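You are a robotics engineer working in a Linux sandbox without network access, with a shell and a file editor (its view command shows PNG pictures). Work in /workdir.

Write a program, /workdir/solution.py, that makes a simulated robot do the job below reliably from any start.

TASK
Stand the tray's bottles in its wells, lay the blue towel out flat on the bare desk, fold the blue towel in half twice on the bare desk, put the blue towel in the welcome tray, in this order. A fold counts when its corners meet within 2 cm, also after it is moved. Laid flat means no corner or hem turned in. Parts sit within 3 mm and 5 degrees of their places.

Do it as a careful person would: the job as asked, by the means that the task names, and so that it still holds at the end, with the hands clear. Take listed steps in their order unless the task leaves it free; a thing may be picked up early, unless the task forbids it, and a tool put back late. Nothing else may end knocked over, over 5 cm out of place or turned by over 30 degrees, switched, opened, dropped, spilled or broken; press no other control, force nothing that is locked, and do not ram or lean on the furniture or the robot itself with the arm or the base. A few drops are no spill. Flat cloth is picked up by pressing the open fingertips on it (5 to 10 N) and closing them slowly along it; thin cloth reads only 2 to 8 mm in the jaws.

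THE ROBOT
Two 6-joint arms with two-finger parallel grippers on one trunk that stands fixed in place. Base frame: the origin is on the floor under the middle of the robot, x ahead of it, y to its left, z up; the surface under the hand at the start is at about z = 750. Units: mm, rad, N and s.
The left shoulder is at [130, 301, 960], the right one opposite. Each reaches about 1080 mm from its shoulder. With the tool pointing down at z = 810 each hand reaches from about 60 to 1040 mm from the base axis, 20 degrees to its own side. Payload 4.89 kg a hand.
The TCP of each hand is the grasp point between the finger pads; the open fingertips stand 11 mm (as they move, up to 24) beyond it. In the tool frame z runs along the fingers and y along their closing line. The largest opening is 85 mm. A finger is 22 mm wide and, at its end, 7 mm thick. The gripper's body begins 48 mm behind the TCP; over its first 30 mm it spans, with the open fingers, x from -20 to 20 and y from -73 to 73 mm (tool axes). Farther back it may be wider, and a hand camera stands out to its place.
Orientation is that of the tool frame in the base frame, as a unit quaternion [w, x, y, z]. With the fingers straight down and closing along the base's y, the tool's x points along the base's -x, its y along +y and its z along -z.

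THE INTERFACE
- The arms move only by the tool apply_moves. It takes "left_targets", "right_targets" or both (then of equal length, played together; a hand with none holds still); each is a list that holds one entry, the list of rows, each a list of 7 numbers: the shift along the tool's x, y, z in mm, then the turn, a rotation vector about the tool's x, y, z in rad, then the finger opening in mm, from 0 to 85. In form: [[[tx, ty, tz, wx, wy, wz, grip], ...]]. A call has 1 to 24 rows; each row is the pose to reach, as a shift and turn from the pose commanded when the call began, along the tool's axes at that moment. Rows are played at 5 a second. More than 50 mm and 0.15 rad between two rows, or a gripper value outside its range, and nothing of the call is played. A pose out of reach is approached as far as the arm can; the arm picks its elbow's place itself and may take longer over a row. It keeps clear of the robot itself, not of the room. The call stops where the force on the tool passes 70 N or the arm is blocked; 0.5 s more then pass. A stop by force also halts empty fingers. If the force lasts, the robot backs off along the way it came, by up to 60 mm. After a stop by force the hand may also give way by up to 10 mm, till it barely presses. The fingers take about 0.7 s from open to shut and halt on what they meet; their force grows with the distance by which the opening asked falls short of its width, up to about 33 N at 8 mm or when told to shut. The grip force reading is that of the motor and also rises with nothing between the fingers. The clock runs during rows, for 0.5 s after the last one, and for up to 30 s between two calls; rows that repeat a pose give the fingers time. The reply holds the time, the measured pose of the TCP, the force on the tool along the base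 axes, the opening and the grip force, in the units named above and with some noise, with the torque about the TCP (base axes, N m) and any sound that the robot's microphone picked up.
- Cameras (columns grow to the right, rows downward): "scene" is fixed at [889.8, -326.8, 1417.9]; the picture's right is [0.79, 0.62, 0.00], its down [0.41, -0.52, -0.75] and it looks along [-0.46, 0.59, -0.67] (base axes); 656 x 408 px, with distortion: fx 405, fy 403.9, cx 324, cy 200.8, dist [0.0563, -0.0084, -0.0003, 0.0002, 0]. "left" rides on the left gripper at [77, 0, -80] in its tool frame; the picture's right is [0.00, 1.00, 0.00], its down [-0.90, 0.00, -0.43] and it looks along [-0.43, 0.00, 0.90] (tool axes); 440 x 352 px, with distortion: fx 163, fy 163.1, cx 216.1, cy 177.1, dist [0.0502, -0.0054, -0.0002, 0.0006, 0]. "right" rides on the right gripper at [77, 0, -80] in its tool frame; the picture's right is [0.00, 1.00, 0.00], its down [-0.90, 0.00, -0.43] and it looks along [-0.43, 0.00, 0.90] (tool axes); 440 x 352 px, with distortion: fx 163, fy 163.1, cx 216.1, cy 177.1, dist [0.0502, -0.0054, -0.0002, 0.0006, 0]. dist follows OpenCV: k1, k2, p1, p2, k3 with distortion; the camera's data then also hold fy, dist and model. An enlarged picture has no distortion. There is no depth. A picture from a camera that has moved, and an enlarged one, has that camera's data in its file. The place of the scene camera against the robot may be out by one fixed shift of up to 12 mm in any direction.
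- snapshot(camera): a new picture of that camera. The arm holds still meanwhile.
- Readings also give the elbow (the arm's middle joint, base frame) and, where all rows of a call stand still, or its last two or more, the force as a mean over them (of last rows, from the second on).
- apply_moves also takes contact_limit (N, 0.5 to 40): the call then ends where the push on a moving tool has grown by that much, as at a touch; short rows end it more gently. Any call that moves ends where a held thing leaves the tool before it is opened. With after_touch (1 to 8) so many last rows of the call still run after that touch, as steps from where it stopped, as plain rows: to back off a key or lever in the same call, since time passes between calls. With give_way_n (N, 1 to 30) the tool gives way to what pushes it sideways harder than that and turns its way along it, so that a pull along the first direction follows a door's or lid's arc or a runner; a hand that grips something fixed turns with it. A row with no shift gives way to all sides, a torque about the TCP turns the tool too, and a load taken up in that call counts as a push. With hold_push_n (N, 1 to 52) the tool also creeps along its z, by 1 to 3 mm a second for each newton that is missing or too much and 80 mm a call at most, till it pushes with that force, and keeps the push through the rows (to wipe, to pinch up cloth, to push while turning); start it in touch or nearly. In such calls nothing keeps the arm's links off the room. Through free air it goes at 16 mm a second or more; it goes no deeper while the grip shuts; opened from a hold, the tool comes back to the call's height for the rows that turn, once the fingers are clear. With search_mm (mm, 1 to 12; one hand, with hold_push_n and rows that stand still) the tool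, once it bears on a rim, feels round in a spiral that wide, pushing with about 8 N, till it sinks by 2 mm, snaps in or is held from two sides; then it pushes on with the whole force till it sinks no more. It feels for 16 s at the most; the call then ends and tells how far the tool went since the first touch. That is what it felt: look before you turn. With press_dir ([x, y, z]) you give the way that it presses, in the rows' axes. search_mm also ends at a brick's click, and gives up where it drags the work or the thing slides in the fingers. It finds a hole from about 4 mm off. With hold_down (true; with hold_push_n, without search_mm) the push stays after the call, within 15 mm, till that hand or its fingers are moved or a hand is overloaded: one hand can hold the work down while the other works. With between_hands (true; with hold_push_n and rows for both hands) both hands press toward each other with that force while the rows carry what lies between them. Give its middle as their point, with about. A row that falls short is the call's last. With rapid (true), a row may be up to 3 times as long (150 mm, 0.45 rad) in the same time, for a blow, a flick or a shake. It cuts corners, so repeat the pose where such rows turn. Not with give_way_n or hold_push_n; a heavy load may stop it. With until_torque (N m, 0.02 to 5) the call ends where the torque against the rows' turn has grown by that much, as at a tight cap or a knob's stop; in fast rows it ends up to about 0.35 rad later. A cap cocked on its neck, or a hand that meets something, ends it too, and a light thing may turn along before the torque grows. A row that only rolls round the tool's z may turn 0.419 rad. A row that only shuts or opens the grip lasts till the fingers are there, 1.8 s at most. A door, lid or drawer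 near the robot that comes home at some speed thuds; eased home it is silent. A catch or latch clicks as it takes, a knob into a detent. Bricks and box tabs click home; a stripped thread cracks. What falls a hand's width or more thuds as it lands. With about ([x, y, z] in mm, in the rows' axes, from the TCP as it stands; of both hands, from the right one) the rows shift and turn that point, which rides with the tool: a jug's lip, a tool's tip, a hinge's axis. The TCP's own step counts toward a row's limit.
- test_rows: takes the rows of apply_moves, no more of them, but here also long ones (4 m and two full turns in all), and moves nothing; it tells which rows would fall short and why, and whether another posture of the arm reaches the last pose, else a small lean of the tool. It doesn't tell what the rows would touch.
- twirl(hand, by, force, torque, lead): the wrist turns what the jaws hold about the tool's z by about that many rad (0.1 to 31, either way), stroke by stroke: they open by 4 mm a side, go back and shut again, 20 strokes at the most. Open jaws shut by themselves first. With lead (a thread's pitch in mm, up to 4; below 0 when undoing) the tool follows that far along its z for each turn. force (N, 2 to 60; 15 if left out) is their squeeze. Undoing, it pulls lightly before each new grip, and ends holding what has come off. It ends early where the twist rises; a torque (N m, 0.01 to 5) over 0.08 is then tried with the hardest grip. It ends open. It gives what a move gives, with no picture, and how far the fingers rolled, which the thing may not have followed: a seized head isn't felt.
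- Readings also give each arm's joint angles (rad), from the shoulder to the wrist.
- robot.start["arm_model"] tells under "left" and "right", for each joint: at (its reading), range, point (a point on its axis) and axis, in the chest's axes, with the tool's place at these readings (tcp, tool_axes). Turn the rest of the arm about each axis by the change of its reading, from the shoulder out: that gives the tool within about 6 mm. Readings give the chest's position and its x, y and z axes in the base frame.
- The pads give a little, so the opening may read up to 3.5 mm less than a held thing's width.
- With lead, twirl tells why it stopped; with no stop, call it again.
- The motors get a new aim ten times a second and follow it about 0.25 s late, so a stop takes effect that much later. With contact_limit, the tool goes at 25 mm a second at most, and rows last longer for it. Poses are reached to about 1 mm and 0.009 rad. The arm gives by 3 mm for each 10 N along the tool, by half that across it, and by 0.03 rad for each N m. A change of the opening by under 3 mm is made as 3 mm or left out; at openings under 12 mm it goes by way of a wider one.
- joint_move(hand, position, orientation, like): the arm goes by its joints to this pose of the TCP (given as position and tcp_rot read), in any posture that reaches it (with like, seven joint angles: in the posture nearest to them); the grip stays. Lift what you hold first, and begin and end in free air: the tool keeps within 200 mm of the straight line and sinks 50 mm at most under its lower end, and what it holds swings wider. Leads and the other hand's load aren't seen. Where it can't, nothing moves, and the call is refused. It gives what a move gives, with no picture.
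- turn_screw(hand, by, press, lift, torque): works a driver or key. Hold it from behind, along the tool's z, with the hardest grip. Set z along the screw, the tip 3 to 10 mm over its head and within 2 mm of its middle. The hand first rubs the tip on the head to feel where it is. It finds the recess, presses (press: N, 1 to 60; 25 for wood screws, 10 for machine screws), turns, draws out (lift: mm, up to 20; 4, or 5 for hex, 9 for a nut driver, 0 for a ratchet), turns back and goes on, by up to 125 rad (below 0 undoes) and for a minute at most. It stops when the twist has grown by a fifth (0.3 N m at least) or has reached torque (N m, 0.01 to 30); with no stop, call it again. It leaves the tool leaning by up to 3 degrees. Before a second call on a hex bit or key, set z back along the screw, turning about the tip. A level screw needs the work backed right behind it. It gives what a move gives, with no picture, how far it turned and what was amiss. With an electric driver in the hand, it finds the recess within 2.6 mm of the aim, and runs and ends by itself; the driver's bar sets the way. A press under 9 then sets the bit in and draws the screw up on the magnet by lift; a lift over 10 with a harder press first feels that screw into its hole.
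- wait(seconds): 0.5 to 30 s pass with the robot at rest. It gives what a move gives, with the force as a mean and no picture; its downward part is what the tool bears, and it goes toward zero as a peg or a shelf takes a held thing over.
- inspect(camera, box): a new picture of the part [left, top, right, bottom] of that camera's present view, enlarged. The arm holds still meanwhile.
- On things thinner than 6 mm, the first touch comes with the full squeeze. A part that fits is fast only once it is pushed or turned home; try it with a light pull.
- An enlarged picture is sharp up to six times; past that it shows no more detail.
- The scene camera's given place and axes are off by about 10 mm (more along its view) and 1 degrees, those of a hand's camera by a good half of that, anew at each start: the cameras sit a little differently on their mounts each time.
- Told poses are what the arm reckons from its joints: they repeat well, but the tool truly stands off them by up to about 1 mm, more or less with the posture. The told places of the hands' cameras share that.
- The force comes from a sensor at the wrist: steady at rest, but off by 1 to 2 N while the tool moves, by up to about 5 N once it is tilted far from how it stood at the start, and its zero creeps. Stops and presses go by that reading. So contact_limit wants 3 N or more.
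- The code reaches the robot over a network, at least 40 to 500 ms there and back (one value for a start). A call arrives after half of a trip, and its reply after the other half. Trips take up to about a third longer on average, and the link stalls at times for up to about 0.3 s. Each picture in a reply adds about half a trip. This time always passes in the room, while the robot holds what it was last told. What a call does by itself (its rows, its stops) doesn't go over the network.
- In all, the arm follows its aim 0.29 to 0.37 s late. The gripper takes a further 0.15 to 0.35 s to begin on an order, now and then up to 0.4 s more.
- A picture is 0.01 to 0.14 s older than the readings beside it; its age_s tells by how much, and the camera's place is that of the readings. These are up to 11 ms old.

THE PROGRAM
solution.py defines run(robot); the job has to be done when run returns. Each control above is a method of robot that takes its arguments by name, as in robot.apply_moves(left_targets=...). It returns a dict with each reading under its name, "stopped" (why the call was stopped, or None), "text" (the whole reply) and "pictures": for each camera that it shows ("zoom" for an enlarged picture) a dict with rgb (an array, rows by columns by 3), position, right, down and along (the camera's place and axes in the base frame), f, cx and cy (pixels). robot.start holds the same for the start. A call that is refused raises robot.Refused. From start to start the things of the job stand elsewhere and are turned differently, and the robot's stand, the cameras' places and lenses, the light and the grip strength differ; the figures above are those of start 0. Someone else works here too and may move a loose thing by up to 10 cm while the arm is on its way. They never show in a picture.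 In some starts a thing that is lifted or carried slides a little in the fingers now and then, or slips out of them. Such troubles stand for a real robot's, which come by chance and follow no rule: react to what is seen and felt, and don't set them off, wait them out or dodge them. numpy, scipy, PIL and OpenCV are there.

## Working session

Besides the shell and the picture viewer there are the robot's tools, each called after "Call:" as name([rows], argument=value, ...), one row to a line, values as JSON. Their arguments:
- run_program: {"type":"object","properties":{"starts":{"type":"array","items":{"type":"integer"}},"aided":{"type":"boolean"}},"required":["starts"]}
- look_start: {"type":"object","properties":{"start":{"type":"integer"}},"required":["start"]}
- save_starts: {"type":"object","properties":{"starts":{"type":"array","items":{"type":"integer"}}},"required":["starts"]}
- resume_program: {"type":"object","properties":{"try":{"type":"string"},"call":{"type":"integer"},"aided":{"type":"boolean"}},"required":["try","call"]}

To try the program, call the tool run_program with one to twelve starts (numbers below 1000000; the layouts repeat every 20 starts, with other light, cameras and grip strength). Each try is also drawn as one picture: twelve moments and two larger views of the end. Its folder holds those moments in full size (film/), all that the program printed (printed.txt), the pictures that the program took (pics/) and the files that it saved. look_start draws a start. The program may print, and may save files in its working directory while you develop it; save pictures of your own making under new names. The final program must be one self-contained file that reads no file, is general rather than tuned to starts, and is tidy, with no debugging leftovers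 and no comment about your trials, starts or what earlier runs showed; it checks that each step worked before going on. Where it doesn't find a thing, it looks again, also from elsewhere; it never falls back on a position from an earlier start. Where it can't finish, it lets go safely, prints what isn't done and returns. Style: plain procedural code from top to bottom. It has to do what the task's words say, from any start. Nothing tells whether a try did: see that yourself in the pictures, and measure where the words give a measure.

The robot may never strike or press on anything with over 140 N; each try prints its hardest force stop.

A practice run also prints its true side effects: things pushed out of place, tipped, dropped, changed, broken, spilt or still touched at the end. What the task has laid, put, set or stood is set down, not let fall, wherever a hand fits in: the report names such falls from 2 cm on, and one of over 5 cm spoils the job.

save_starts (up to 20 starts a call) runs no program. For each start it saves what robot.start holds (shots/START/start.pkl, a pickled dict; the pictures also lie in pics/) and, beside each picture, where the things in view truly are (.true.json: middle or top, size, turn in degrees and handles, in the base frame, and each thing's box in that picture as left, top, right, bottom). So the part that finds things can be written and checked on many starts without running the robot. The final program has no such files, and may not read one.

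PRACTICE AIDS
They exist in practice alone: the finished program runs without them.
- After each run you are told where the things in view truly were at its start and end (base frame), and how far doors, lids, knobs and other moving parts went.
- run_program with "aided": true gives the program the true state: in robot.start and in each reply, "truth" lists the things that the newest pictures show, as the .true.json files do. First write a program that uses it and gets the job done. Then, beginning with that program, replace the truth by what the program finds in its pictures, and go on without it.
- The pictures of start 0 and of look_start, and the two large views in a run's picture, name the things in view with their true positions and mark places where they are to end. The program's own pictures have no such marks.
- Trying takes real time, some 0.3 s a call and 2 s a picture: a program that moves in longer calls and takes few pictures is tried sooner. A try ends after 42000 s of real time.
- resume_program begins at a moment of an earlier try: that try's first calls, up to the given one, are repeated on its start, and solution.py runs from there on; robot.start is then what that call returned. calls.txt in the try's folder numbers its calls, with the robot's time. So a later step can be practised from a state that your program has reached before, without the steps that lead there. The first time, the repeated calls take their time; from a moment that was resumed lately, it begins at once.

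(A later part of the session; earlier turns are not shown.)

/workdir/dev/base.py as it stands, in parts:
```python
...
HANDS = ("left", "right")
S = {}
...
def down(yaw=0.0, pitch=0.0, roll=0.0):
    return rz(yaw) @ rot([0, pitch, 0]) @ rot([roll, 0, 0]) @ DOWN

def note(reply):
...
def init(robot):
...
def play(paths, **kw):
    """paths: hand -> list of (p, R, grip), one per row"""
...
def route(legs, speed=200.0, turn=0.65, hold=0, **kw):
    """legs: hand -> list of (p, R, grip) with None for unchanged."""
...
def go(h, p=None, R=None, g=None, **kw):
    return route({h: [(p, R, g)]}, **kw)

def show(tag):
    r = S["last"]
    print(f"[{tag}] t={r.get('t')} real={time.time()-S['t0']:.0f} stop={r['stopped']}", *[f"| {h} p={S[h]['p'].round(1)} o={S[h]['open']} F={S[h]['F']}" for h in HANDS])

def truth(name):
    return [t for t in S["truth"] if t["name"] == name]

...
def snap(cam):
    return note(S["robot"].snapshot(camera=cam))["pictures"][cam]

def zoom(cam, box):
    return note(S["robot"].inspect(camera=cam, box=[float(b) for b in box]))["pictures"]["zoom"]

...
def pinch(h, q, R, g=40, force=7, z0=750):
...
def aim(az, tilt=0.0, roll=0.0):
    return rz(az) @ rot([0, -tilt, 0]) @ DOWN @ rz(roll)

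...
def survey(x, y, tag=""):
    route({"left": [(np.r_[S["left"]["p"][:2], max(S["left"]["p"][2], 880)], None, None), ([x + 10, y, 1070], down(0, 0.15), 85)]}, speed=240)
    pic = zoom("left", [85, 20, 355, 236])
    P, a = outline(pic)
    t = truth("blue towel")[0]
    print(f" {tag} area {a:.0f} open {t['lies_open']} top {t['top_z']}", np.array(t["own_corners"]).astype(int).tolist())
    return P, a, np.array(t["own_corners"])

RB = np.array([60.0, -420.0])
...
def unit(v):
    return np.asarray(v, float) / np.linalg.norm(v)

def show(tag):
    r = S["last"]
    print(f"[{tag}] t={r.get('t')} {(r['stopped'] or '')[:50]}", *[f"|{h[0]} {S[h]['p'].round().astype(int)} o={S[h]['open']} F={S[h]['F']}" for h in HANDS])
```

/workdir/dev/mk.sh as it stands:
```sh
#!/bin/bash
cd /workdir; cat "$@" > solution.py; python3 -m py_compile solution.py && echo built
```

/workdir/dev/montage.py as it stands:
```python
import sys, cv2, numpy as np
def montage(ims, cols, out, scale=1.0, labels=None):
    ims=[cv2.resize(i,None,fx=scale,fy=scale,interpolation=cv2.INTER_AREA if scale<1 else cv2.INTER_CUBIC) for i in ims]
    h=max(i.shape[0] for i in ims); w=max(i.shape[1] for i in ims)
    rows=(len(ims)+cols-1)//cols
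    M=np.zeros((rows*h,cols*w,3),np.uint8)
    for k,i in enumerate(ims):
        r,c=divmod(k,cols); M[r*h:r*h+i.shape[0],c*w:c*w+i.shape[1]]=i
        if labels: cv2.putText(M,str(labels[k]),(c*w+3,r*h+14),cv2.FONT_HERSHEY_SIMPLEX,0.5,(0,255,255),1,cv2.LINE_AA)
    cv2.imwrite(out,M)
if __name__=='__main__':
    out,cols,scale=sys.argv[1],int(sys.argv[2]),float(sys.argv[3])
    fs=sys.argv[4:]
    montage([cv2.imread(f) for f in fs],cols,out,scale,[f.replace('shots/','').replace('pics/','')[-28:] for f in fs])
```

Call:
run_program(starts=[0,3,4,8,13,15], aided=true)

```text
start 0: the program ran to its end; ended at 112 s after 41 calls; force stops 0; side effects: none; picture: runs/005_start0/film.png
truly, at the start (base frame, mm): welcome tray middle [592.0, 103.0, 764.0], turned -86.0 degrees; mouthwash bottle middle [565.0, 206.0, 798.0], turned -86.0 degrees; mouthwash bottle middle [615.0, 138.0, 798.0], turned -86.0 degrees; mouthwash bottle middle [580.0, 63.0, 798.0], turned -86.0 degrees; blue towel middle [641.0, 472.0, 771.0], its own corners [[656.0, 516.0, 753.0], [717.0, 399.0, 753.0], [638.0, 362.0, 753.0], [549.0, 562.0, 753.0]], 29% lying open; bare desk top [665.0, 294.0, 750.0], turned -90.0 degrees; welcome tray top [590.0, 136.0, 756.0], turned -86.0 degrees; white box middle [863.0, 50.0, 825.0], turned -93.0 degrees
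truly, at the end (base frame, mm): welcome tray middle [592.0, 103.0, 764.0], turned -86.0 degrees; mouthwash bottle middle [565.0, 206.0, 798.0], turned -86.0 degrees; mouthwash bottle middle [615.0, 138.0, 798.0], turned -86.0 degrees; mouthwash bottle middle [580.0, 63.0, 798.0], turned -86.0 degrees; blue towel middle [776.0, 527.0, 764.0], its own corners [[692.0, 416.0, 757.0], [650.0, 660.0, 753.0], [717.0, 594.0, 785.0], [807.0, 315.0, 767.0]], 38% lying open; bare desk top [665.0, 294.0, 750.0], turned -90.0 degrees; welcome tray top [590.0, 136.0, 756.0], turned -86.0 degrees
 heap area 30242 open 0.29 top 827.0 [[656, 516, 753], [717, 399, 753], [638, 362, 753], [549, 562, 753]]
[pinch left] t=11.5  |l [685 396 787] o=8.3 F=[ 1.5 -0.5  7. ] |r [ 561   -7 1051] o=85.1 F=[ 0.2 -0.1 -0.4]
 L1 area 38637 open 0.34 top 795.0 [[565, 488, 758], [700, 652, 773], [636, 635, 771], [591, 434, 757]]
 A [583. 438.] 1033.0
[pinch right] t=38.6  |l [ 674  497 1069] o=85.1 F=[-0.2  0.2 -0.2] |r [592 450 779] o=3.2 F=[1.1 1.6 7.4]
 X [519. 683.] 254.0
[pinch left] t=48.9  |l [545 674 779] o=8.3 F=[0.6 0.5 7.4] |r [592 450 780] o=3.2 F=[1.2 2.4 3. ]
[hang] t=53.0  |l [402 536 958] o=6.7 F=[-0.3  0.1 -0.4] |r [402 318 959] o=3.2 F=[1.6 2.5 1.1]
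[taut] t=55.3 stopped in row 7 (left hand): the force on the too |l [402 557 958] o=6.7 F=[-0.1 -2.  -0.1] |r [402 319 959] o=3.2 F=[1.4 3.9 1. ]
[slack] t=57.2  |l [402 549 958] o=6.7 F=[-0.4  0.  -0.1] |r [402 319 959] o=3.2 F=[1.7 2.2 0.5]
  towel hang {'centre': [435.0, 479.0, 866.0], 'top_z': 955.0, 'own_corners': [[386.0, 357.0, 926.0], [553.0, 584.0, 758.0], [439.0, 486.0, 912.0], [395.0, 307.0, 941.0]], 'lies_open': 0.25}
[laid] t=63.1 stopped in row 22 (right hand): the arm was blocke |l [777 548 791] o=7.2 F=[ 0.2 -0.3  3.3] |r [777 318 791] o=3.2 F=[1.1 2.6 2.6]
 L2 area 30363 open 0.28 top 798.0 [[759, 356, 778], [774, 575, 755], [796, 479, 753], [769, 307, 773]]
 D [640. 508.] 233.0
[pinch left] t=83.1  |l [668 513 781] o=8.0 F=[-1.5  0.   7.2] |r [776 319 791] o=3.2 F=[1.8 1.7 2. ]
[hang] t=88.0  |l [401 529 957] o=7.2 F=[-0.1 -0.3  0. ] |r [403 318 959] o=3.2 F=[1.6 2.3 1.1]
[taut] t=93.1 stopped in row 21 (left hand): the force on the to |l [402 604 958] o=7.7 F=[-0.9 -2.5 -0.4] |r [403 320 959] o=3.2 F=[1.9 4.  0.6]
[slack] t=95.0  |l [401 597 958] o=7.7 F=[-0.7 -1.2 -0.1] |r [403 319 959] o=3.2 F=[1.7 3.2 0.7]
  towel hang {'centre': [421.0, 513.0, 894.0], 'top_z': 963.0, 'own_corners': [[419.0, 412.0, 815.0], [362.0, 580.0, 789.0], [457.0, 553.0, 753.0], [396.0, 308.0, 941.0]], 'lies_open': 0.17}
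[laid] t=100.7  |l [780 599 788] o=7.7 F=[-2.2 -1.6  3. ] |r [778 319 786] o=3.2 F=[1.6 3.9 2.1]
 L3 area 42397 open 0.38 top 795.0 [[692, 416, 757], [650, 660, 753], [717, 594, 785], [807, 315, 767]]

start 3: the program ran to its end; ended at 109 s after 42 calls; force stops 0; side effects: none; picture: runs/005_start3/film.png
truly, at the start (base frame, mm): welcome tray middle [647.0, 2.0, 764.0], turned -94.0 degrees; mouthwash bottle middle [633.0, 108.0, 798.0], turned -94.0 degrees; mouthwash bottle middle [673.0, 34.0, 798.0], turned -94.0 degrees; mouthwash bottle middle [629.0, -36.0, 798.0], turned -94.0 degrees; blue towel middle [664.0, 366.0, 770.0], its own corners [[672.0, 411.0, 753.0], [738.0, 304.0, 753.0], [665.0, 242.0, 761.0], [562.0, 442.0, 753.0]], 30% lying open; bare desk top [715.0, 194.0, 750.0], turned -90.0 degrees; welcome tray top [649.0, 35.0, 756.0], turned -94.0 degrees; white box middle [912.0, -50.0, 825.0], turned -93.0 degrees
truly, at the end (base frame, mm): welcome tray middle [647.0, 2.0, 764.0], turned -94.0 degrees; mouthwash bottle middle [633.0, 108.0, 798.0], turned -94.0 degrees; mouthwash bottle middle [673.0, 34.0, 798.0], turned -94.0 degrees; mouthwash bottle middle [629.0, -36.0, 798.0], turned -94.0 degrees; blue towel middle [862.0, 453.0, 769.0], its own corners [[769.0, 406.0, 774.0], [778.0, 596.0, 754.0], [833.0, 459.0, 759.0], [851.0, 247.0, 754.0]], 31% lying open; bare desk top [715.0, 194.0, 750.0], turned -90.0 degrees; welcome tray top [649.0, 35.0, 756.0], turned -94.0 degrees
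 heap area 35390 open 0.3 top 819.0 [[672, 411, 753], [738, 304, 753], [665, 242, 761], [562, 442, 753]]
[pinch left] t=11.3  |l [718 283 782] o=6.7 F=[-0.6  0.4  7.6] |r [ 588 -124 1087] o=85.1 F=[-0.3 -0.2  0.3]
 L1 area 39523 open 0.34 top 809.0 [[556, 427, 765], [743, 547, 761], [686, 506, 753], [700, 324, 760]]
 A [697. 324.] 1000.0
[pinch right] t=42.7  |l [ 721  395 1066] o=85.1 F=[-0.6 -0.3  0.3] |r [688 344 778] o=6.1 F=[-0.9 -1.1  6.3]
 X [557. 533.] 252.0
[pinch left] t=51.2  |l [586 531 779] o=8.0 F=[0.4 0.1 7.6] |r [688 344 779] o=6.1 F=[-1.3  1.1  1.8]
[hang] t=55.5  |l [452 422 959] o=8.0 F=[ 0.   1.  -0.5] |r [452 218 959] o=5.6 F=[-0.4 -0.1  0.2]
[taut] t=58.5 stopped in row 13 (left hand): the force on the to |l [452 463 959] o=8.0 F=[-0.3 -0.9  0.2] |r [452 218 959] o=5.6 F=[-0.7  1.3  0. ]
[slack] t=60.2  |l [452 456 959] o=8.0 F=[-0.2  0.9  0. ] |r [452 218 959] o=5.6 F=[-0.4 -0.3  0.3]
  towel hang {'centre': [488.0, 402.0, 883.0], 'top_z': 956.0, 'own_corners': [[415.0, 369.0, 890.0], [585.0, 506.0, 755.0], [482.0, 383.0, 913.0], [464.0, 227.0, 915.0]], 'lies_open': 0.2}
[laid] t=65.8 stopped in row 23 (right hand): the arm was blocke |l [851 454 792] o=8.0 F=[1.2 0.9 4.7] |r [850 218 790] o=5.6 F=[-0.2 -0.2  0.6]
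 L2 area 26679 open 0.22 top 802.0 [[788, 344, 788], [846, 489, 753], [866, 356, 775], [854, 224, 753]]
 D [737. 451.] 259.0
[pinch left] t=79.3  |l [766 449 784] o=11.2 F=[-0.4 -1.1  7.3] |r [849 218 791] o=5.6 F=[-0.8 -0.1  0.3]
[hang] t=84.2  |l [453 452 959] o=10.4 F=[-0.3  0.1  0.4] |r [453 217 960] o=5.6 F=[-0.3  0.2  0.1]
[taut] t=91.6 stopped in row 7 (left hand): the force on the too |l [452 568 959] o=10.4 F=[-0.1 -1.7  0.2] |r [452 219 960] o=5.6 F=[-0.3  1.8  0. ]
[slack] t=93.3  |l [452 560 960] o=10.4 F=[ 0.  -0.5 -0.2] |r [452 218 960] o=5.6 F=[-0.8  1.2  0.4]
  towel hang {'centre': [464.0, 440.0, 923.0], 'top_z': 963.0, 'own_corners': [[406.0, 352.0, 877.0], [434.0, 587.0, 839.0], [457.0, 451.0, 891.0], [469.0, 223.0, 916.0]], 'lies_open': 0.18}
[laid] t=98.6  |l [852 560 789] o=10.4 F=[-4.5 -0.2 11.1] |r [851 217 787] o=5.6 F=[-1.   0.7  1.1]
 L3 area 36735 open 0.31 top 806.0 [[769, 406, 774], [778, 596, 754], [833, 459, 759], [851, 247, 754]]

start 4: the program ran to its end; ended at 122 s after 41 calls; force stops 0; side effects: dental sachet was pushed out of place; picture: runs/005_start4/film.png
truly, at the start (base frame, mm): welcome tray middle [575.0, 53.0, 764.0], turned -89.0 degrees; mouthwash bottle middle [552.0, 158.0, 798.0], turned -89.0 degrees; mouthwash bottle middle [599.0, 87.0, 798.0], turned -89.0 degrees; mouthwash bottle middle [561.0, 14.0, 798.0], turned -89.0 degrees; blue towel middle [635.0, 427.0, 771.0], its own corners [[638.0, 474.0, 753.0], [706.0, 362.0, 753.0], [641.0, 311.0, 754.0], [526.0, 510.0, 753.0]], 28% lying open; bare desk top [665.0, 244.0, 750.0], turned -90.0 degrees; welcome tray top [574.0, 86.0, 756.0], turned -89.0 degrees; white box middle [862.0, 0.0, 825.0], turned -93.0 degrees
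truly, at the end (base frame, mm): welcome tray middle [575.0, 53.0, 764.0], turned -89.0 degrees; mouthwash bottle middle [552.0, 158.0, 798.0], turned -89.0 degrees; mouthwash bottle middle [599.0, 87.0, 798.0], turned -89.0 degrees; mouthwash bottle middle [561.0, 14.0, 798.0], turned -89.0 degrees; blue towel middle [714.0, 418.0, 763.0], its own corners [[866.0, 543.0, 756.0], [639.0, 513.0, 753.0], [626.0, 492.0, 767.0], [898.0, 297.0, 755.0]], 53% lying open; bare desk top [665.0, 244.0, 750.0], turned -90.0 degrees; welcome tray top [574.0, 86.0, 756.0], turned -89.0 degrees
 heap area 30662 open 0.28 top 821.0 [[638, 474, 753], [706, 362, 753], [641, 311, 754], [526, 510, 753]]
[pinch left] t=17.4  |l [686 338 780] o=7.3 F=[ 0.6 -1.4  7.1] |r [ 560    2 1082] o=85.1 F=[-0.3  0.3 -0.3]
 L1 area 50928 open 0.47 top 786.0 [[504, 375, 765], [739, 647, 753], [551, 650, 753], [445, 353, 754]]
 A [453. 351.] 892.0
[pinch right] t=50.1  |l [ 674  449 1070] o=85.1 F=[-0.1 -0.3  0.3] |r [472 365 779] o=5.5 F=[1.  0.3 7.3]
 X [557. 636.] 303.0
[pinch left] t=59.6  |l [579 617 784] o=8.4 F=[-0.6  0.   7.7] |r [472 365 780] o=5.3 F=[0.5 0.7 1.1]
[hang] t=63.3  |l [402 532 958] o=7.9 F=[ 0.2 -0.3 -0.4] |r [402 268 959] o=4.8 F=[ 0.7 -0.2 -0.8]
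[taut] t=66.3 stopped in row 11 (left hand): the force on the to |l [402 566 958] o=7.9 F=[ 0.5 -1.7  0.3] |r [402 270 959] o=4.8 F=[ 0.6  1.7 -0.9]
[slack] t=68.1  |l [403 559 959] o=7.9 F=[ 0.  -0.9  0.2] |r [402 269 959] o=4.8 F=[ 0.3  0.6 -0.6]
  towel hang {'centre': [431.0, 472.0, 873.0], 'top_z': 951.0, 'own_corners': [[492.0, 363.0, 753.0], [444.0, 585.0, 758.0], [410.0, 537.0, 844.0], [391.0, 270.0, 918.0]], 'lies_open': 0.21}
[laid] t=74.0  |l [801 558 792] o=7.9 F=[-5.4 -1.1 16.2] |r [802 271 795] o=4.8 F=[0.3 0.8 0.2]
 L2 area 38744 open 0.35 top 806.0 [[644, 385, 753], [721, 571, 753], [739, 528, 765], [789, 272, 754]]
 D [637. 395.] 207.0
[pinch left] t=96.9  |l [665 398 780] o=7.3 F=[1.  1.  6.6] |r [802 271 797] o=4.8 F=[-0.3 -0.1 -0.6]
[hang] t=102.8  |l [402 446 958] o=6.8 F=[ 0.2  0.  -0.2] |r [403 268 958] o=4.8 F=[ 0.8 -0.2 -0.6]
[taut] t=104.9 stopped in row 7 (left hand): the force on the too |l [402 463 959] o=6.8 F=[ 0.1 -1.4  0.3] |r [403 269 958] o=4.8 F=[ 0.6  1.1 -0.3]
[slack] t=106.8  |l [401 456 959] o=6.8 F=[0.3 0.2 0. ] |r [403 269 958] o=4.8 F=[ 0.8 -0.1 -0.4]
  towel hang {'centre': [493.0, 414.0, 828.0], 'top_z': 949.0, 'own_corners': [[384.0, 454.0, 931.0], [622.0, 520.0, 753.0], [566.0, 482.0, 821.0], [391.0, 274.0, 918.0]], 'lies_open': 0.29}
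[laid] t=112.6  |l [802 455 787] o=6.8 F=[-0.7  0.6  3. ] |r [802 268 786] o=4.8 F=[ 0.4 -0.2  0.7]
 L3 area 57062 open 0.53 top 801.0 [[866, 543, 756], [639, 513, 753], [626, 492, 767], [898, 297, 755]]

start 8: the program ran to its end; ended at 111 s after 41 calls; force stops 0; side effects: none; picture: runs/005_start8/film.png
truly, at the start (base frame, mm): welcome tray middle [587.0, 2.0, 764.0], turned -92.0 degrees; mouthwash bottle middle [570.0, 108.0, 798.0], turned -92.0 degrees; mouthwash bottle middle [613.0, 35.0, 798.0], turned -92.0 degrees; mouthwash bottle middle [571.0, -36.0, 798.0], turned -92.0 degrees; blue towel middle [620.0, 375.0, 772.0], its own corners [[626.0, 423.0, 753.0], [694.0, 312.0, 753.0], [633.0, 253.0, 771.0], [517.0, 467.0, 753.0]], 30% lying open; bare desk top [665.0, 194.0, 750.0], turned -90.0 degrees; welcome tray top [588.0, 35.0, 756.0], turned -92.0 degrees
truly, at the end (base frame, mm): welcome tray middle [587.0, 2.0, 764.0], turned -92.0 degrees; mouthwash bottle middle [570.0, 108.0, 798.0], turned -92.0 degrees; mouthwash bottle middle [613.0, 35.0, 798.0], turned -92.0 degrees; mouthwash bottle middle [571.0, -36.0, 798.0], turned -92.0 degrees; blue towel middle [766.0, 400.0, 759.0], its own corners [[771.0, 567.0, 759.0], [839.0, 203.0, 753.0], [724.0, 343.0, 769.0], [626.0, 577.0, 753.0]], 57% lying open; bare desk top [665.0, 194.0, 750.0], turned -90.0 degrees; welcome tray top [588.0, 35.0, 756.0], turned -92.0 degrees
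 heap area 34133 open 0.3 top 827.0 [[626, 423, 753], [694, 312, 753], [633, 253, 771], [517, 467, 753]]
[pinch left] t=14.5  |l [533 477 780] o=8.1 F=[0.6 0.6 7. ] |r [ 473  -37 1126] o=85.3 F=[-0.4  0.   0.9]
 L1 area 62409 open 0.57 top 777.0 [[536, 453, 753], [646, 181, 753], [450, 404, 753], [673, 654, 753]]
 A [643. 187.] 862.0
[pinch right] t=39.8  |l [ 676  396 1070] o=85.3 F=[ 0.8  0.3 -0.3] |r [640 213 778] o=4.3 F=[0.8 1.  7.2]
 X [452. 405.] 290.0
[pinch left] t=53.7  |l [480 402 777] o=5.9 F=[ 0.7 -2.7  6.5] |r [639 213 779] o=4.3 F=[-2.   2.1  2.5]
[hang] t=57.6  |l [402 454 958] o=5.9 F=[ 0.5 -0.6 -0.7] |r [402 217 959] o=4.3 F=[-0.1  0.  -0.5]
[taut] t=59.1 stopped in row 5 (left hand): the force on the too |l [402 463 958] o=5.9 F=[ 0.5 -1.9 -1. ] |r [403 218 959] o=4.3 F=[ 0.1  1.3 -0.2]
[slack] t=60.8  |l [402 456 958] o=5.9 F=[ 0.3 -0.3 -0.2] |r [403 217 959] o=4.3 F=[ 0.  -0.3 -0.3]
  towel hang {'centre': [479.0, 369.0, 829.0], 'top_z': 960.0, 'own_corners': [[449.0, 430.0, 756.0], [410.0, 214.0, 915.0], [383.0, 455.0, 922.0], [649.0, 497.0, 759.0]], 'lies_open': 0.36}
[laid] t=66.4  |l [802 456 786] o=5.9 F=[-0.2 -0.5 -0.4] |r [802 219 791] o=4.3 F=[-0.5  0.1  0.3]
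 L2 area 59885 open 0.54 top 792.0 [[534, 324, 753], [813, 210, 753], [780, 460, 759], [645, 502, 753]]
 D [530. 322.] 291.0
[pinch left] t=84.4  |l [559 327 781] o=6.5 F=[-0.8  0.5  7. ] |r [801 219 792] o=4.3 F=[-0.7 -0.5 -0.6]
[hang] t=90.1  |l [400 472 959] o=4.3 F=[ 0.1 -0.5  0.2] |r [404 217 959] o=4.3 F=[-0.3 -0.2 -0.4]
[taut] t=95.1 stopped in row 22 (left hand): the force on the to |l [401 550 958] o=4.9 F=[ 0.3 -2.  -0.4] |r [404 218 959] o=4.3 F=[-0.4  1.  -0.5]
[slack] t=96.8  |l [401 542 959] o=4.3 F=[ 0.2 -0.4 -1. ] |r [404 217 959] o=4.3 F=[-0.4  0.1 -0.5]
  towel hang {'centre': [429.0, 405.0, 864.0], 'top_z': 954.0, 'own_corners': [[369.0, 553.0, 902.0], [411.0, 213.0, 915.0], [443.0, 350.0, 795.0], [457.0, 592.0, 753.0]], 'lies_open': 0.21}
[laid] t=102.2  |l [802 542 786] o=4.3 F=[-1.5 -1.7  4.6] |r [802 218 786] o=4.3 F=[-1.1  0.6  0.2]
 L3 area 62171 open 0.57 top 789.0 [[771, 567, 759], [839, 203, 753], [724, 343, 769], [626, 577, 753]]

start 13: the program ran to its end; ended at 122 s after 42 calls; force stops 0; side effects: dental sachet was pushed out of place; picture: runs/005_start13/film.png
truly, at the start (base frame, mm): welcome tray middle [517.0, 40.0, 764.0], turned -90.0 degrees; mouthwash bottle middle [496.0, 145.0, 798.0], turned -90.0 degrees; mouthwash bottle middle [542.0, 73.0, 798.0], turned -90.0 degrees; mouthwash bottle middle [502.0, 1.0, 798.0], turned -90.0 degrees; blue towel middle [605.0, 416.0, 771.0], its own corners [[613.0, 463.0, 753.0], [676.0, 350.0, 754.0], [613.0, 300.0, 755.0], [508.0, 508.0, 753.0]], 30% lying open; bare desk top [615.0, 244.0, 750.0], turned -90.0 degrees; welcome tray top [517.0, 73.0, 756.0], turned -90.0 degrees; white box middle [812.0, 0.0, 825.0], turned -93.0 degrees
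truly, at the end (base frame, mm): welcome tray middle [517.0, 40.0, 764.0], turned -90.0 degrees; mouthwash bottle middle [496.0, 145.0, 798.0], turned -90.0 degrees; mouthwash bottle middle [542.0, 73.0, 798.0], turned -90.0 degrees; mouthwash bottle middle [502.0, 1.0, 798.0], turned -90.0 degrees; blue towel middle [684.0, 424.0, 761.0], its own corners [[839.0, 522.0, 753.0], [580.0, 577.0, 753.0], [693.0, 356.0, 753.0], [816.0, 245.0, 764.0]], 49% lying open; bare desk top [615.0, 244.0, 750.0], turned -90.0 degrees; welcome tray top [517.0, 73.0, 756.0], turned -90.0 degrees
 heap area 34642 open 0.3 top 826.0 [[613, 463, 753], [676, 350, 754], [613, 300, 755], [508, 508, 753]]
[pinch left] t=16.7  |l [661 341 782] o=7.9 F=[-1.  -0.3  7.2] |r [ 557  -54 1061] o=85.2 F=[0.3 0.1 0.1]
 L1 area 38357 open 0.31 top 813.0 [[596, 440, 768], [636, 645, 768], [610, 522, 774], [512, 395, 755]]
 A [515. 405.] 970.0
[pinch right] t=49.2  |l [ 625  434 1070] o=85.2 F=[-0.3 -0.3 -0.2] |r [523 422 779] o=6.0 F=[-1.1 -1.   6.7]
 X [536. 645.] 241.0
[pinch left] t=58.1  |l [560 630 788] o=8.9 F=[0.7 1.6 7.3] |r [523 421 780] o=5.5 F=[-1.1  0.1  1.5]
[hang] t=62.2  |l [353 456 958] o=7.9 F=[ 0.6 -0.2 -0.4] |r [353 255 959] o=5.5 F=[-1.2  0.1 -0.2]
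[taut] t=72.4 stopped in row 20 (left hand): the force on the to |l [353 622 960] o=7.9 F=[ 0.2 -2.8 -0.5] |r [353 257 958] o=5.5 F=[-1.3  2.5 -0.3]
[slack] t=74.2  |l [352 614 960] o=7.9 F=[-0.1 -1.5 -0.5] |r [353 256 959] o=5.5 F=[-1.5  1.6 -0.4]
  towel hang {'centre': [365.0, 489.0, 885.0], 'top_z': 958.0, 'own_corners': [[426.0, 388.0, 753.0], [380.0, 642.0, 803.0], [398.0, 531.0, 902.0], [344.0, 237.0, 941.0]], 'lies_open': 0.26}
[laid] t=79.7  |l [752 616 788] o=7.9 F=[-2.  -2.   7.2] |r [752 259 795] o=5.5 F=[-1.4  1.1  0.3]
 L2 area 58959 open 0.51 top 788.0 [[551, 390, 757], [642, 644, 753], [776, 515, 753], [743, 235, 768]]
 D [555. 398.] 243.0
[pinch left] t=98.8  |l [583 406 778] o=6.5 F=[ 0.8 -2.   7.4] |r [752 255 786] o=5.5 F=[-1.7  0.3  0.3]
[hang] t=103.7  |l [351 472 958] o=6.0 F=[ 0.4 -0.4 -0.3] |r [352 255 960] o=5.5 F=[-0.9  0.2 -0.1]
[taut] t=106.1 stopped in row 9 (left hand): the force on the too |l [352 497 958] o=6.5 F=[ 0.1 -2.  -0.1] |r [353 256 960] o=5.5 F=[-1.   1.8 -0.3]
[slack] t=107.8  |l [351 490 958] o=6.0 F=[ 0.  -0.3 -0.1] |r [352 256 960] o=5.5 F=[-1.   0.6 -0.5]
  towel hang {'centre': [429.0, 428.0, 830.0], 'top_z': 944.0, 'own_corners': [[324.0, 470.0, 943.0], [595.0, 555.0, 753.0], [469.0, 364.0, 753.0], [349.0, 239.0, 932.0]], 'lies_open': 0.36}
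[laid] t=113.4  |l [753 489 786] o=6.0 F=[-0.4 -1.5  0.6] |r [751 256 787] o=6.0 F=[-2.2  1.   2.1]
 L3 area 53587 open 0.49 top 786.0 [[839, 522, 753], [580, 577, 753], [693, 356, 753], [816, 245, 764]]

start 15: the program ran to its end; ended at 130 s after 42 calls; force stops 0; side effects: none; picture: runs/005_start15/film.png
truly, at the start (base frame, mm): welcome tray middle [552.0, 70.0, 764.0], turned -93.0 degrees; mouthwash bottle middle [537.0, 175.0, 798.0], turned -93.0 degrees; mouthwash bottle middle [579.0, 101.0, 798.0], turned -93.0 degrees; mouthwash bottle middle [536.0, 31.0, 798.0], turned -93.0 degrees; blue towel middle [599.0, 384.0, 770.0], its own corners [[608.0, 431.0, 753.0], [671.0, 322.0, 754.0], [608.0, 260.0, 757.0], [505.0, 478.0, 753.0]], 31% lying open; bare desk top [615.0, 194.0, 750.0], turned -90.0 degrees; welcome tray top [554.0, 103.0, 756.0], turned -93.0 degrees; white box middle [812.0, -50.0, 825.0], turned -93.0 degrees
truly, at the end (base frame, mm): welcome tray middle [552.0, 70.0, 764.0], turned -93.0 degrees; mouthwash bottle middle [537.0, 175.0, 798.0], turned -93.0 degrees; mouthwash bottle middle [579.0, 101.0, 798.0], turned -93.0 degrees; mouthwash bottle middle [536.0, 31.0, 798.0], turned -93.0 degrees; blue towel middle [677.0, 524.0, 759.0], its own corners [[520.0, 449.0, 754.0], [753.0, 761.0, 772.0], [634.0, 652.0, 753.0], [745.0, 283.0, 763.0]], 52% lying open; bare desk top [615.0, 194.0, 750.0], turned -90.0 degrees; welcome tray top [554.0, 103.0, 756.0], turned -93.0 degrees
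 heap area 37484 open 0.31 top 824.0 [[608, 431, 753], [671, 322, 754], [608, 260, 757], [505, 478, 753]]
[pinch left] t=13.9  |l [653 295 780] o=9.2 F=[ 0.4 -0.3  7.3] |r [ 560   14 1091] o=85.2 F=[ 0.2  0.  -0.6]
 L1 area 61636 open 0.5 top 801.0 [[599, 434, 753], [651, 676, 767], [549, 552, 753], [433, 428, 756]]
 A [425. 424.] 947.0
[pinch right] t=49.2  |l [ 623  464 1066] o=84.8 F=[ 0.5 -0.1  0.5] |r [440 438 777] o=6.8 F=[ 1.8 -1.4  7.1]
 X [456. 663.] 241.0
[pinch left] t=58.8  |l [472 640 780] o=8.4 F=[ 0.1 -0.5  7.7] |r [440 439 778] o=3.6 F=[ 1.4 -0.2  2. ]
[hang] t=62.7  |l [352 479 958] o=8.4 F=[ 1.  -0.1 -0.4] |r [352 285 959] o=3.2 F=[0.6 0.2 0.2]
[taut] t=66.5 stopped in row 14 (left hand): the force on the to |l [352 527 958] o=8.4 F=[ 0.8 -2.3 -0.9] |r [352 286 959] o=3.2 F=[0.2 3.2 0.4]
[slack] t=68.4  |l [352 519 958] o=8.4 F=[ 0.6 -0.4 -0.5] |r [352 286 959] o=3.2 F=[0.5 0.9 0. ]
  towel hang {'centre': [379.0, 458.0, 839.0], 'top_z': 955.0, 'own_corners': [[480.0, 333.0, 753.0], [314.0, 548.0, 676.0], [368.0, 430.0, 884.0], [350.0, 284.0, 946.0]], 'lies_open': 0.27}
[laid] t=74.4  |l [751 520 788] o=8.4 F=[-1.2  0.1  4.8] |r [752 288 797] o=3.2 F=[0.6 0.2 0.8]
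 L2 area 48279 open 0.4 top 799.0 [[653, 320, 753], [519, 555, 762], [721, 413, 761], [750, 286, 783]]
 D [511. 554.] 358.0
[pinch left] t=96.8  |l [540 548 777] o=6.0 F=[-0.4 -0.4  7.1] |r [753 290 802] o=3.2 F=[ 0.3 -0.2 -0.2]
[hang] t=102.7  |l [352 610 959] o=6.0 F=[-0.2 -0.1 -0.9] |r [352 285 956] o=3.2 F=[ 1.  -0.4 -0.3]
[taut] t=112.0  |l [352 754 960] o=6.0 F=[ 0.5 -0.9 -0.6] |r [352 285 956] o=3.2 F=[ 1.   0.2 -0.5]
[slack] t=113.9  |l [352 747 960] o=6.0 F=[ 0.9 -0.5 -0.2] |r [352 285 956] o=3.2 F=[ 1.   0.2 -0.3]
  towel hang {'centre': [364.0, 527.0, 863.0], 'top_z': 943.0, 'own_corners': [[425.0, 459.0, 753.0], [331.0, 752.0, 936.0], [443.0, 606.0, 753.0], [350.0, 283.0, 943.0]], 'lies_open': 0.25}
[laid] t=120.3 stopped in row 22 (left hand): the arm was blocked |l [712 732 818] o=6.0 F=[ 0.5  0.1 -0.6] |r [711 285 816] o=3.2 F=[-0.1  1.   0.8]
 L3 area 62239 open 0.52 top 778.0 [[520, 449, 754], [753, 761, 772], [634, 652, 753], [745, 283, 763]]
```

```bash
cd /workdir; ls runs
```

```text
002_start0
003_start0
004_start0
004_start2
004_start3
004_start4
005_start0
005_start13
005_start15
005_start3
005_start4
005_start8
```

```bash
cd /workdir; python3 dev/montage.py view/a.png 6 0.72 $(for k in 2 3 4; do for s in 0 3 4 8 13 15; do ls runs/005_start$s/pics/*zoom.png | sed -n ${k}p; done; done) ; python3 dev/montage.py view/b.png 3 0.8 $(for s in 0 3 4 8 13 15; do ls runs/005_start$s/pics/*scene.png | sed -n 3p; done)
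```

```text
(no output)
```

View /workdir/view/a.png

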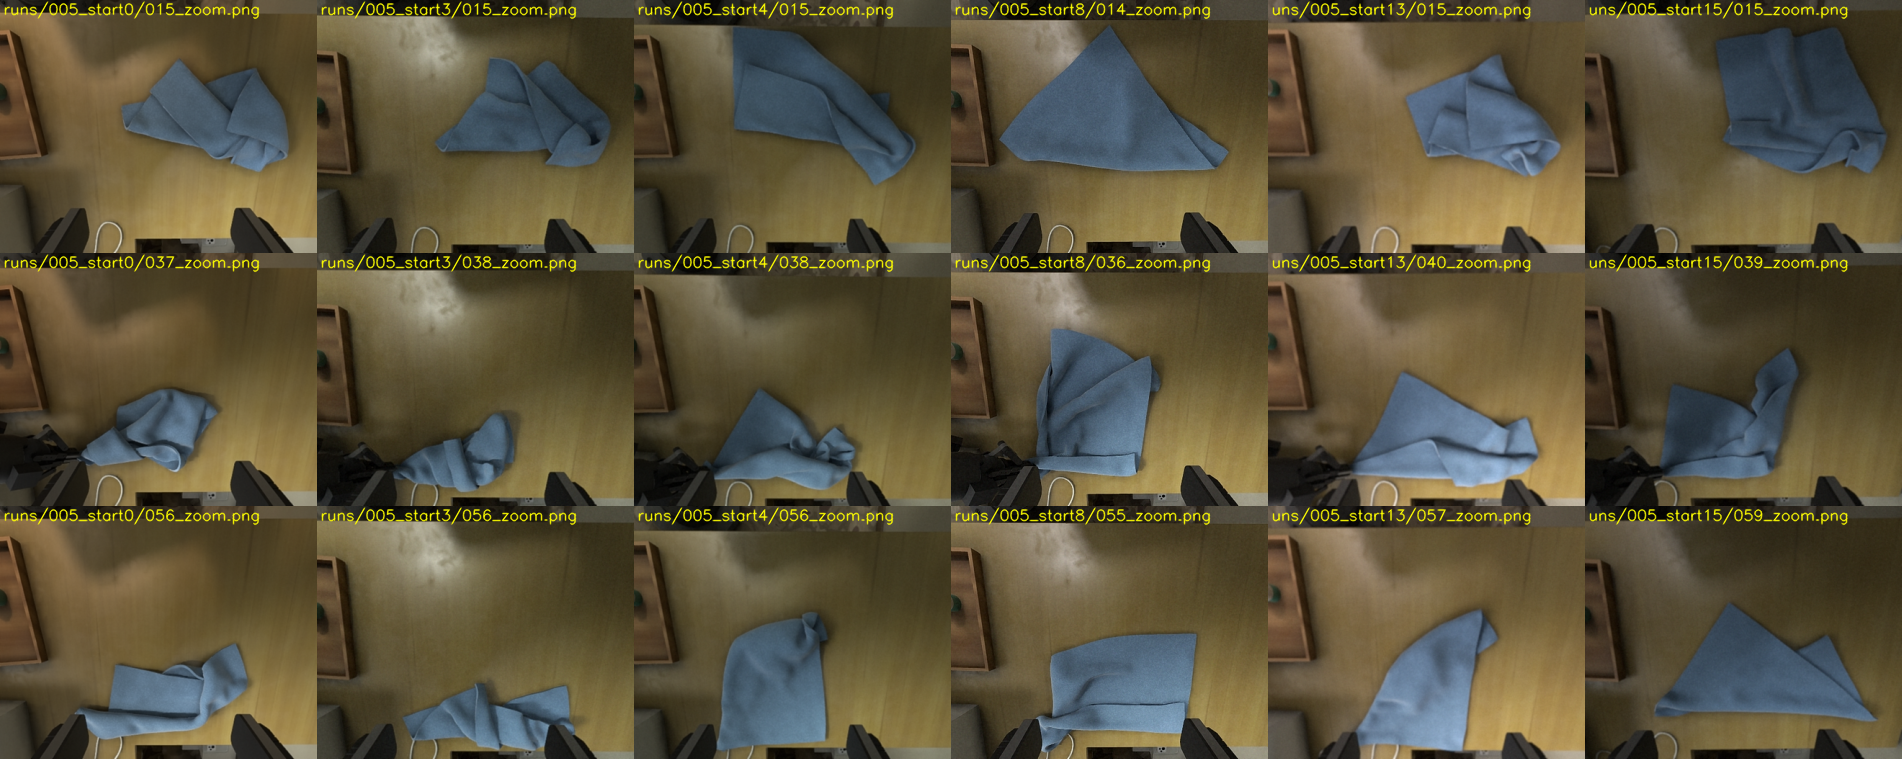

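View /workdir/view/b.png

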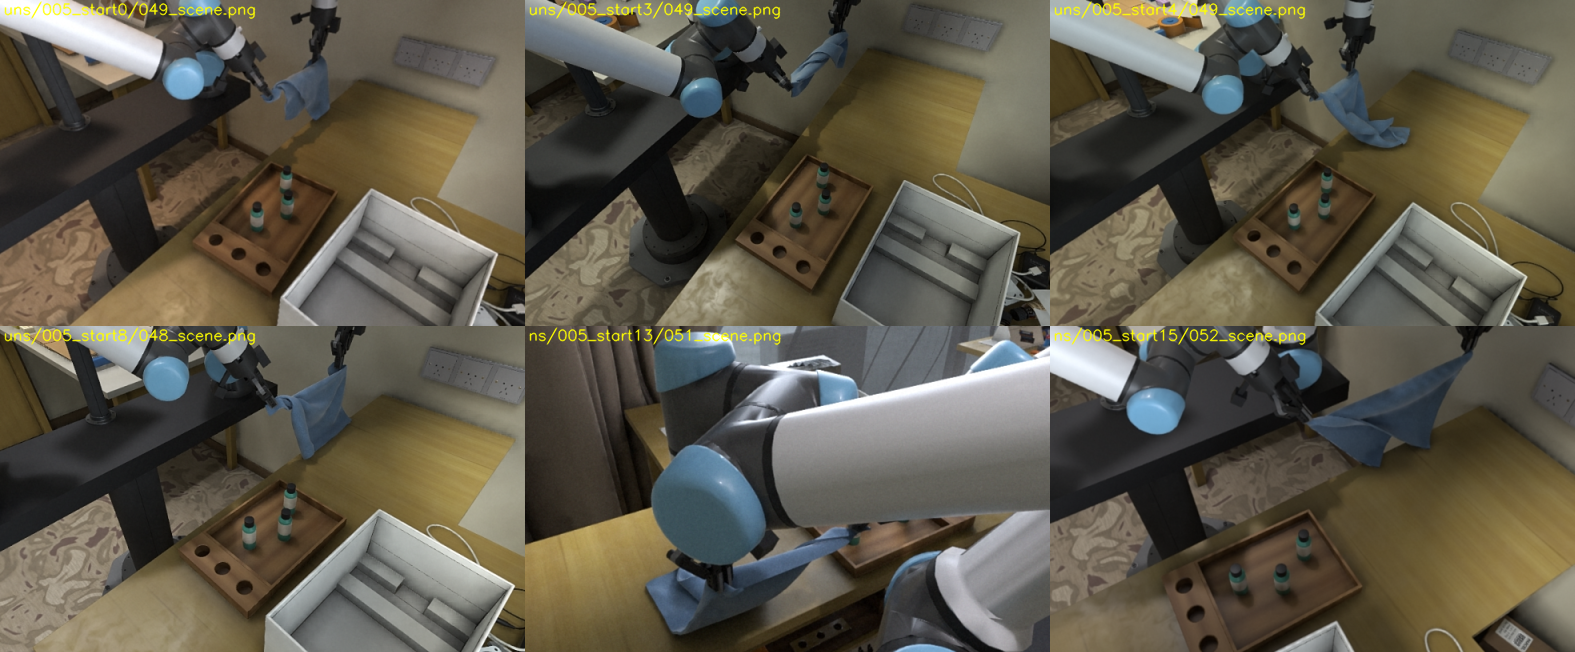

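```bash
cd /workdir; cat >> dev/base.py <<'E'

_LOG = open("log.txt", "w")
def print(*a):
    _LOG.write(" ".join(str(x) for x in a) + "\n"); _LOG.flush()

def save(name, pic):
    pickle.dump((pic, S.get("truth"), {h: dict(S[h]) for h in HANDS}), open(name + ".pkl", "wb"))

def wrap(a):
    return (a + np.pi) % (2 * np.pi) - np.pi

def inward(P, k, r=45):
    img = np.zeros((200, 200), np.uint8)
    cv2.fillPoly(img, [np.round((P - k)[:, ::-1] + 100).astype(np.int32)], 1)
    i, j = np.nonzero(img)
    ok = np.hypot(i - 100, j - 100) < r
    return unit([i[ok].mean() - 100, j[ok].mean() - 100])

def corners():
    return np.array(truth("blue towel")[0]["own_corners"])

def wait(s):
    return note(S["robot"].wait(seconds=s))
E
cat > dev/e4.py <<'E'
def hang_info(tag):
    oc = corners(); p = S["left"]["p"] + S["left"]["R"][:, 2] * 15
    print(" ", tag, "dist", np.linalg.norm(oc - p, axis=1).round().astype(int), "rel", (oc - p).round().astype(int).tolist(), "open", truth("blue towel")[0]["lies_open"])
    return oc

def shake():
    p, R = S["left"]["p"], S["left"]["R"]
    rows = []
    for i in range(3):
        rows += [(p + [0, 0, 70], R, 0), (p + [0, 0, -50], R, 0)]
    play({"left": rows + [(p, R, 0)] * 6}, rapid=True)

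def run(robot):
    init(robot)
    desk = truth("bare desk")[0]["top"]
    tray = truth("welcome tray")[0]["centre"]
    front, Y0 = desk[0] - 213, tray[1] + 175
    H = np.array([front + 100, Y0 + 100, 0.0])
    u = np.r_[unit(H[:2] - RB), 0]; az = np.arctan2(u[1], u[0])
    eye = H - 340 * u + [0, 0, 1090]
    P, a, oc = survey(desk[0], Y0 + 220, "heap")
    c = P.mean(0)
    route({"left": [([c[0], c[1], 880], down(0), 50)], "right": [(eye, aim(az, 1.1), 85)]})
    go("left", [c[0], c[1], 798], speed=60)
    go("left", g=0, hold=3); show("grab")
    for k in range(3):
        route({"left": [(np.r_[S["left"]["p"][:2], 1000], None, None), (H + [0, 0, 1270], down(0), None)]}, speed=200, hold=8)
        save(f"hang{k}", zoom("right", [90, 30, 350, 290])); hang_info("hang")
        shake()
        save(f"shaken{k}", zoom("right", [90, 30, 350, 290])); oc = hang_info("shaken")
        if k == 2:
            break
        length = 1270 - oc[:, 2].min()
        z0 = 750 + length
        X = desk[0] - 40
        route({"left": [([X, Y0 + 30, z0 + 25], None, None)]}, speed=120, hold=3)
        route({"left": [([X, Y0 + 100, z0 - 25], None, None), ([X, Y0 + 190, z0 - 50], None, None), ([X, Y0 + min(450, 130 + length * 0.9), 800], None, None)]}, speed=150)
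        end = S["left"]["p"][:2]
        go("left", g=60, hold=2)
        P, a, oc = survey(desk[0], Y0 + 220, "L")
        A = P[np.argmax(np.linalg.norm(P - end, axis=1))]
        d = inward(P, A)
        yaw = wrap(np.arctan2(d[1], d[0]) - np.pi / 2)
        print("  tip err", np.linalg.norm(oc[:, :2] - A, axis=1).min().round())
        pinch("left", A + 22 * d, down(yaw), 50)
    for j, yaw in enumerate(np.radians([-150, -105, -60, -15, 30, 75, 120, 165])):
        go("left", H + [0, 0, 1270], down(yaw - 0.2), hold=5, turn=0.6)
        save(f"turn{j}", zoom("right", [90, 30, 350, 290])); oc = hang_info(f"turn{j}")
    # side corner that sticks out most
    p = S["left"]["p"]
    dist = np.linalg.norm(oc - p, axis=1)
    order = np.argsort(dist)
    cen = np.array(truth("blue towel")[0]["centre"])
    k = max(order[1:3], key=lambda i: np.linalg.norm((oc[i] - cen)[:2]))
    v = (oc[k] - cen)[:2]
    yaw = wrap(np.radians(165) - 0.2 + az + np.pi - np.arctan2(v[1], v[0]) + 0.2) - 0.2
    yaw = np.clip(yaw, -3.0, 2.7)
    y0 = np.radians(165) - 0.2
    route({"left": [(H + [0, 0, 1270], down(y), None) for y in np.linspace(y0, yaw, 5)[1:]]}, hold=10)
    save("front", zoom("right", [90, 30, 350, 290])); oc = hang_info("front")
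    R = aim(az, 1.35)
    B = oc[k]
    go("right", B - 90 * R[:, 2], R, 70, hold=3)
    save("pre", snap("right")); B = corners()[k]
    go("right", B - 2 * R[:, 2] + [0, 0, 5], speed=80)
    go("right", g=0, hold=3); show("horn")
    save("post", snap("right")); print("  B-TCP", (corners()[k] - S["right"]["p"]).round())
    yr = Y0 + 40
    x0 = front - 45
    route({"left": [([x0, yr + 250, 1130], down(0), None)], "right": [([x0, yr, 1130], aim(1.2, 0.6), None)]}, speed=120, hold=3)
    go("left", [x0, yr + 440, 1130], speed=20, contact_limit=3); show("taut")
    go("left", S["left"]["p"] - [0, 6, 0], hold=4)
    w = S["left"]["p"][1] - yr
    snap("scene"); print("  w", w, corners().astype(int).tolist())
    xe = min(front + 340, 60 + np.sqrt(1030 ** 2 - (yr + 420) ** 2))
    path = [(x0, 840), (xe - 60, 830), (xe, 792)]
    route({"left": [([x, yr + w, z], None, None) for x, z in path], "right": [([x, yr, z - 3], None, None) for x, z in path]}, speed=120); show("laid")
    route({h: [(None, None, 50)] for h in HANDS}, hold=2)
    route({"right": [(S["right"]["p"] + [-10, -20, 120], None, None), ([450, -50, 1050], None, None)]})
    P, a, oc = survey(desk[0], Y0 + 220, "end")
E
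dev/mk.sh dev/base.py dev/e4.py
```

```text
built
```

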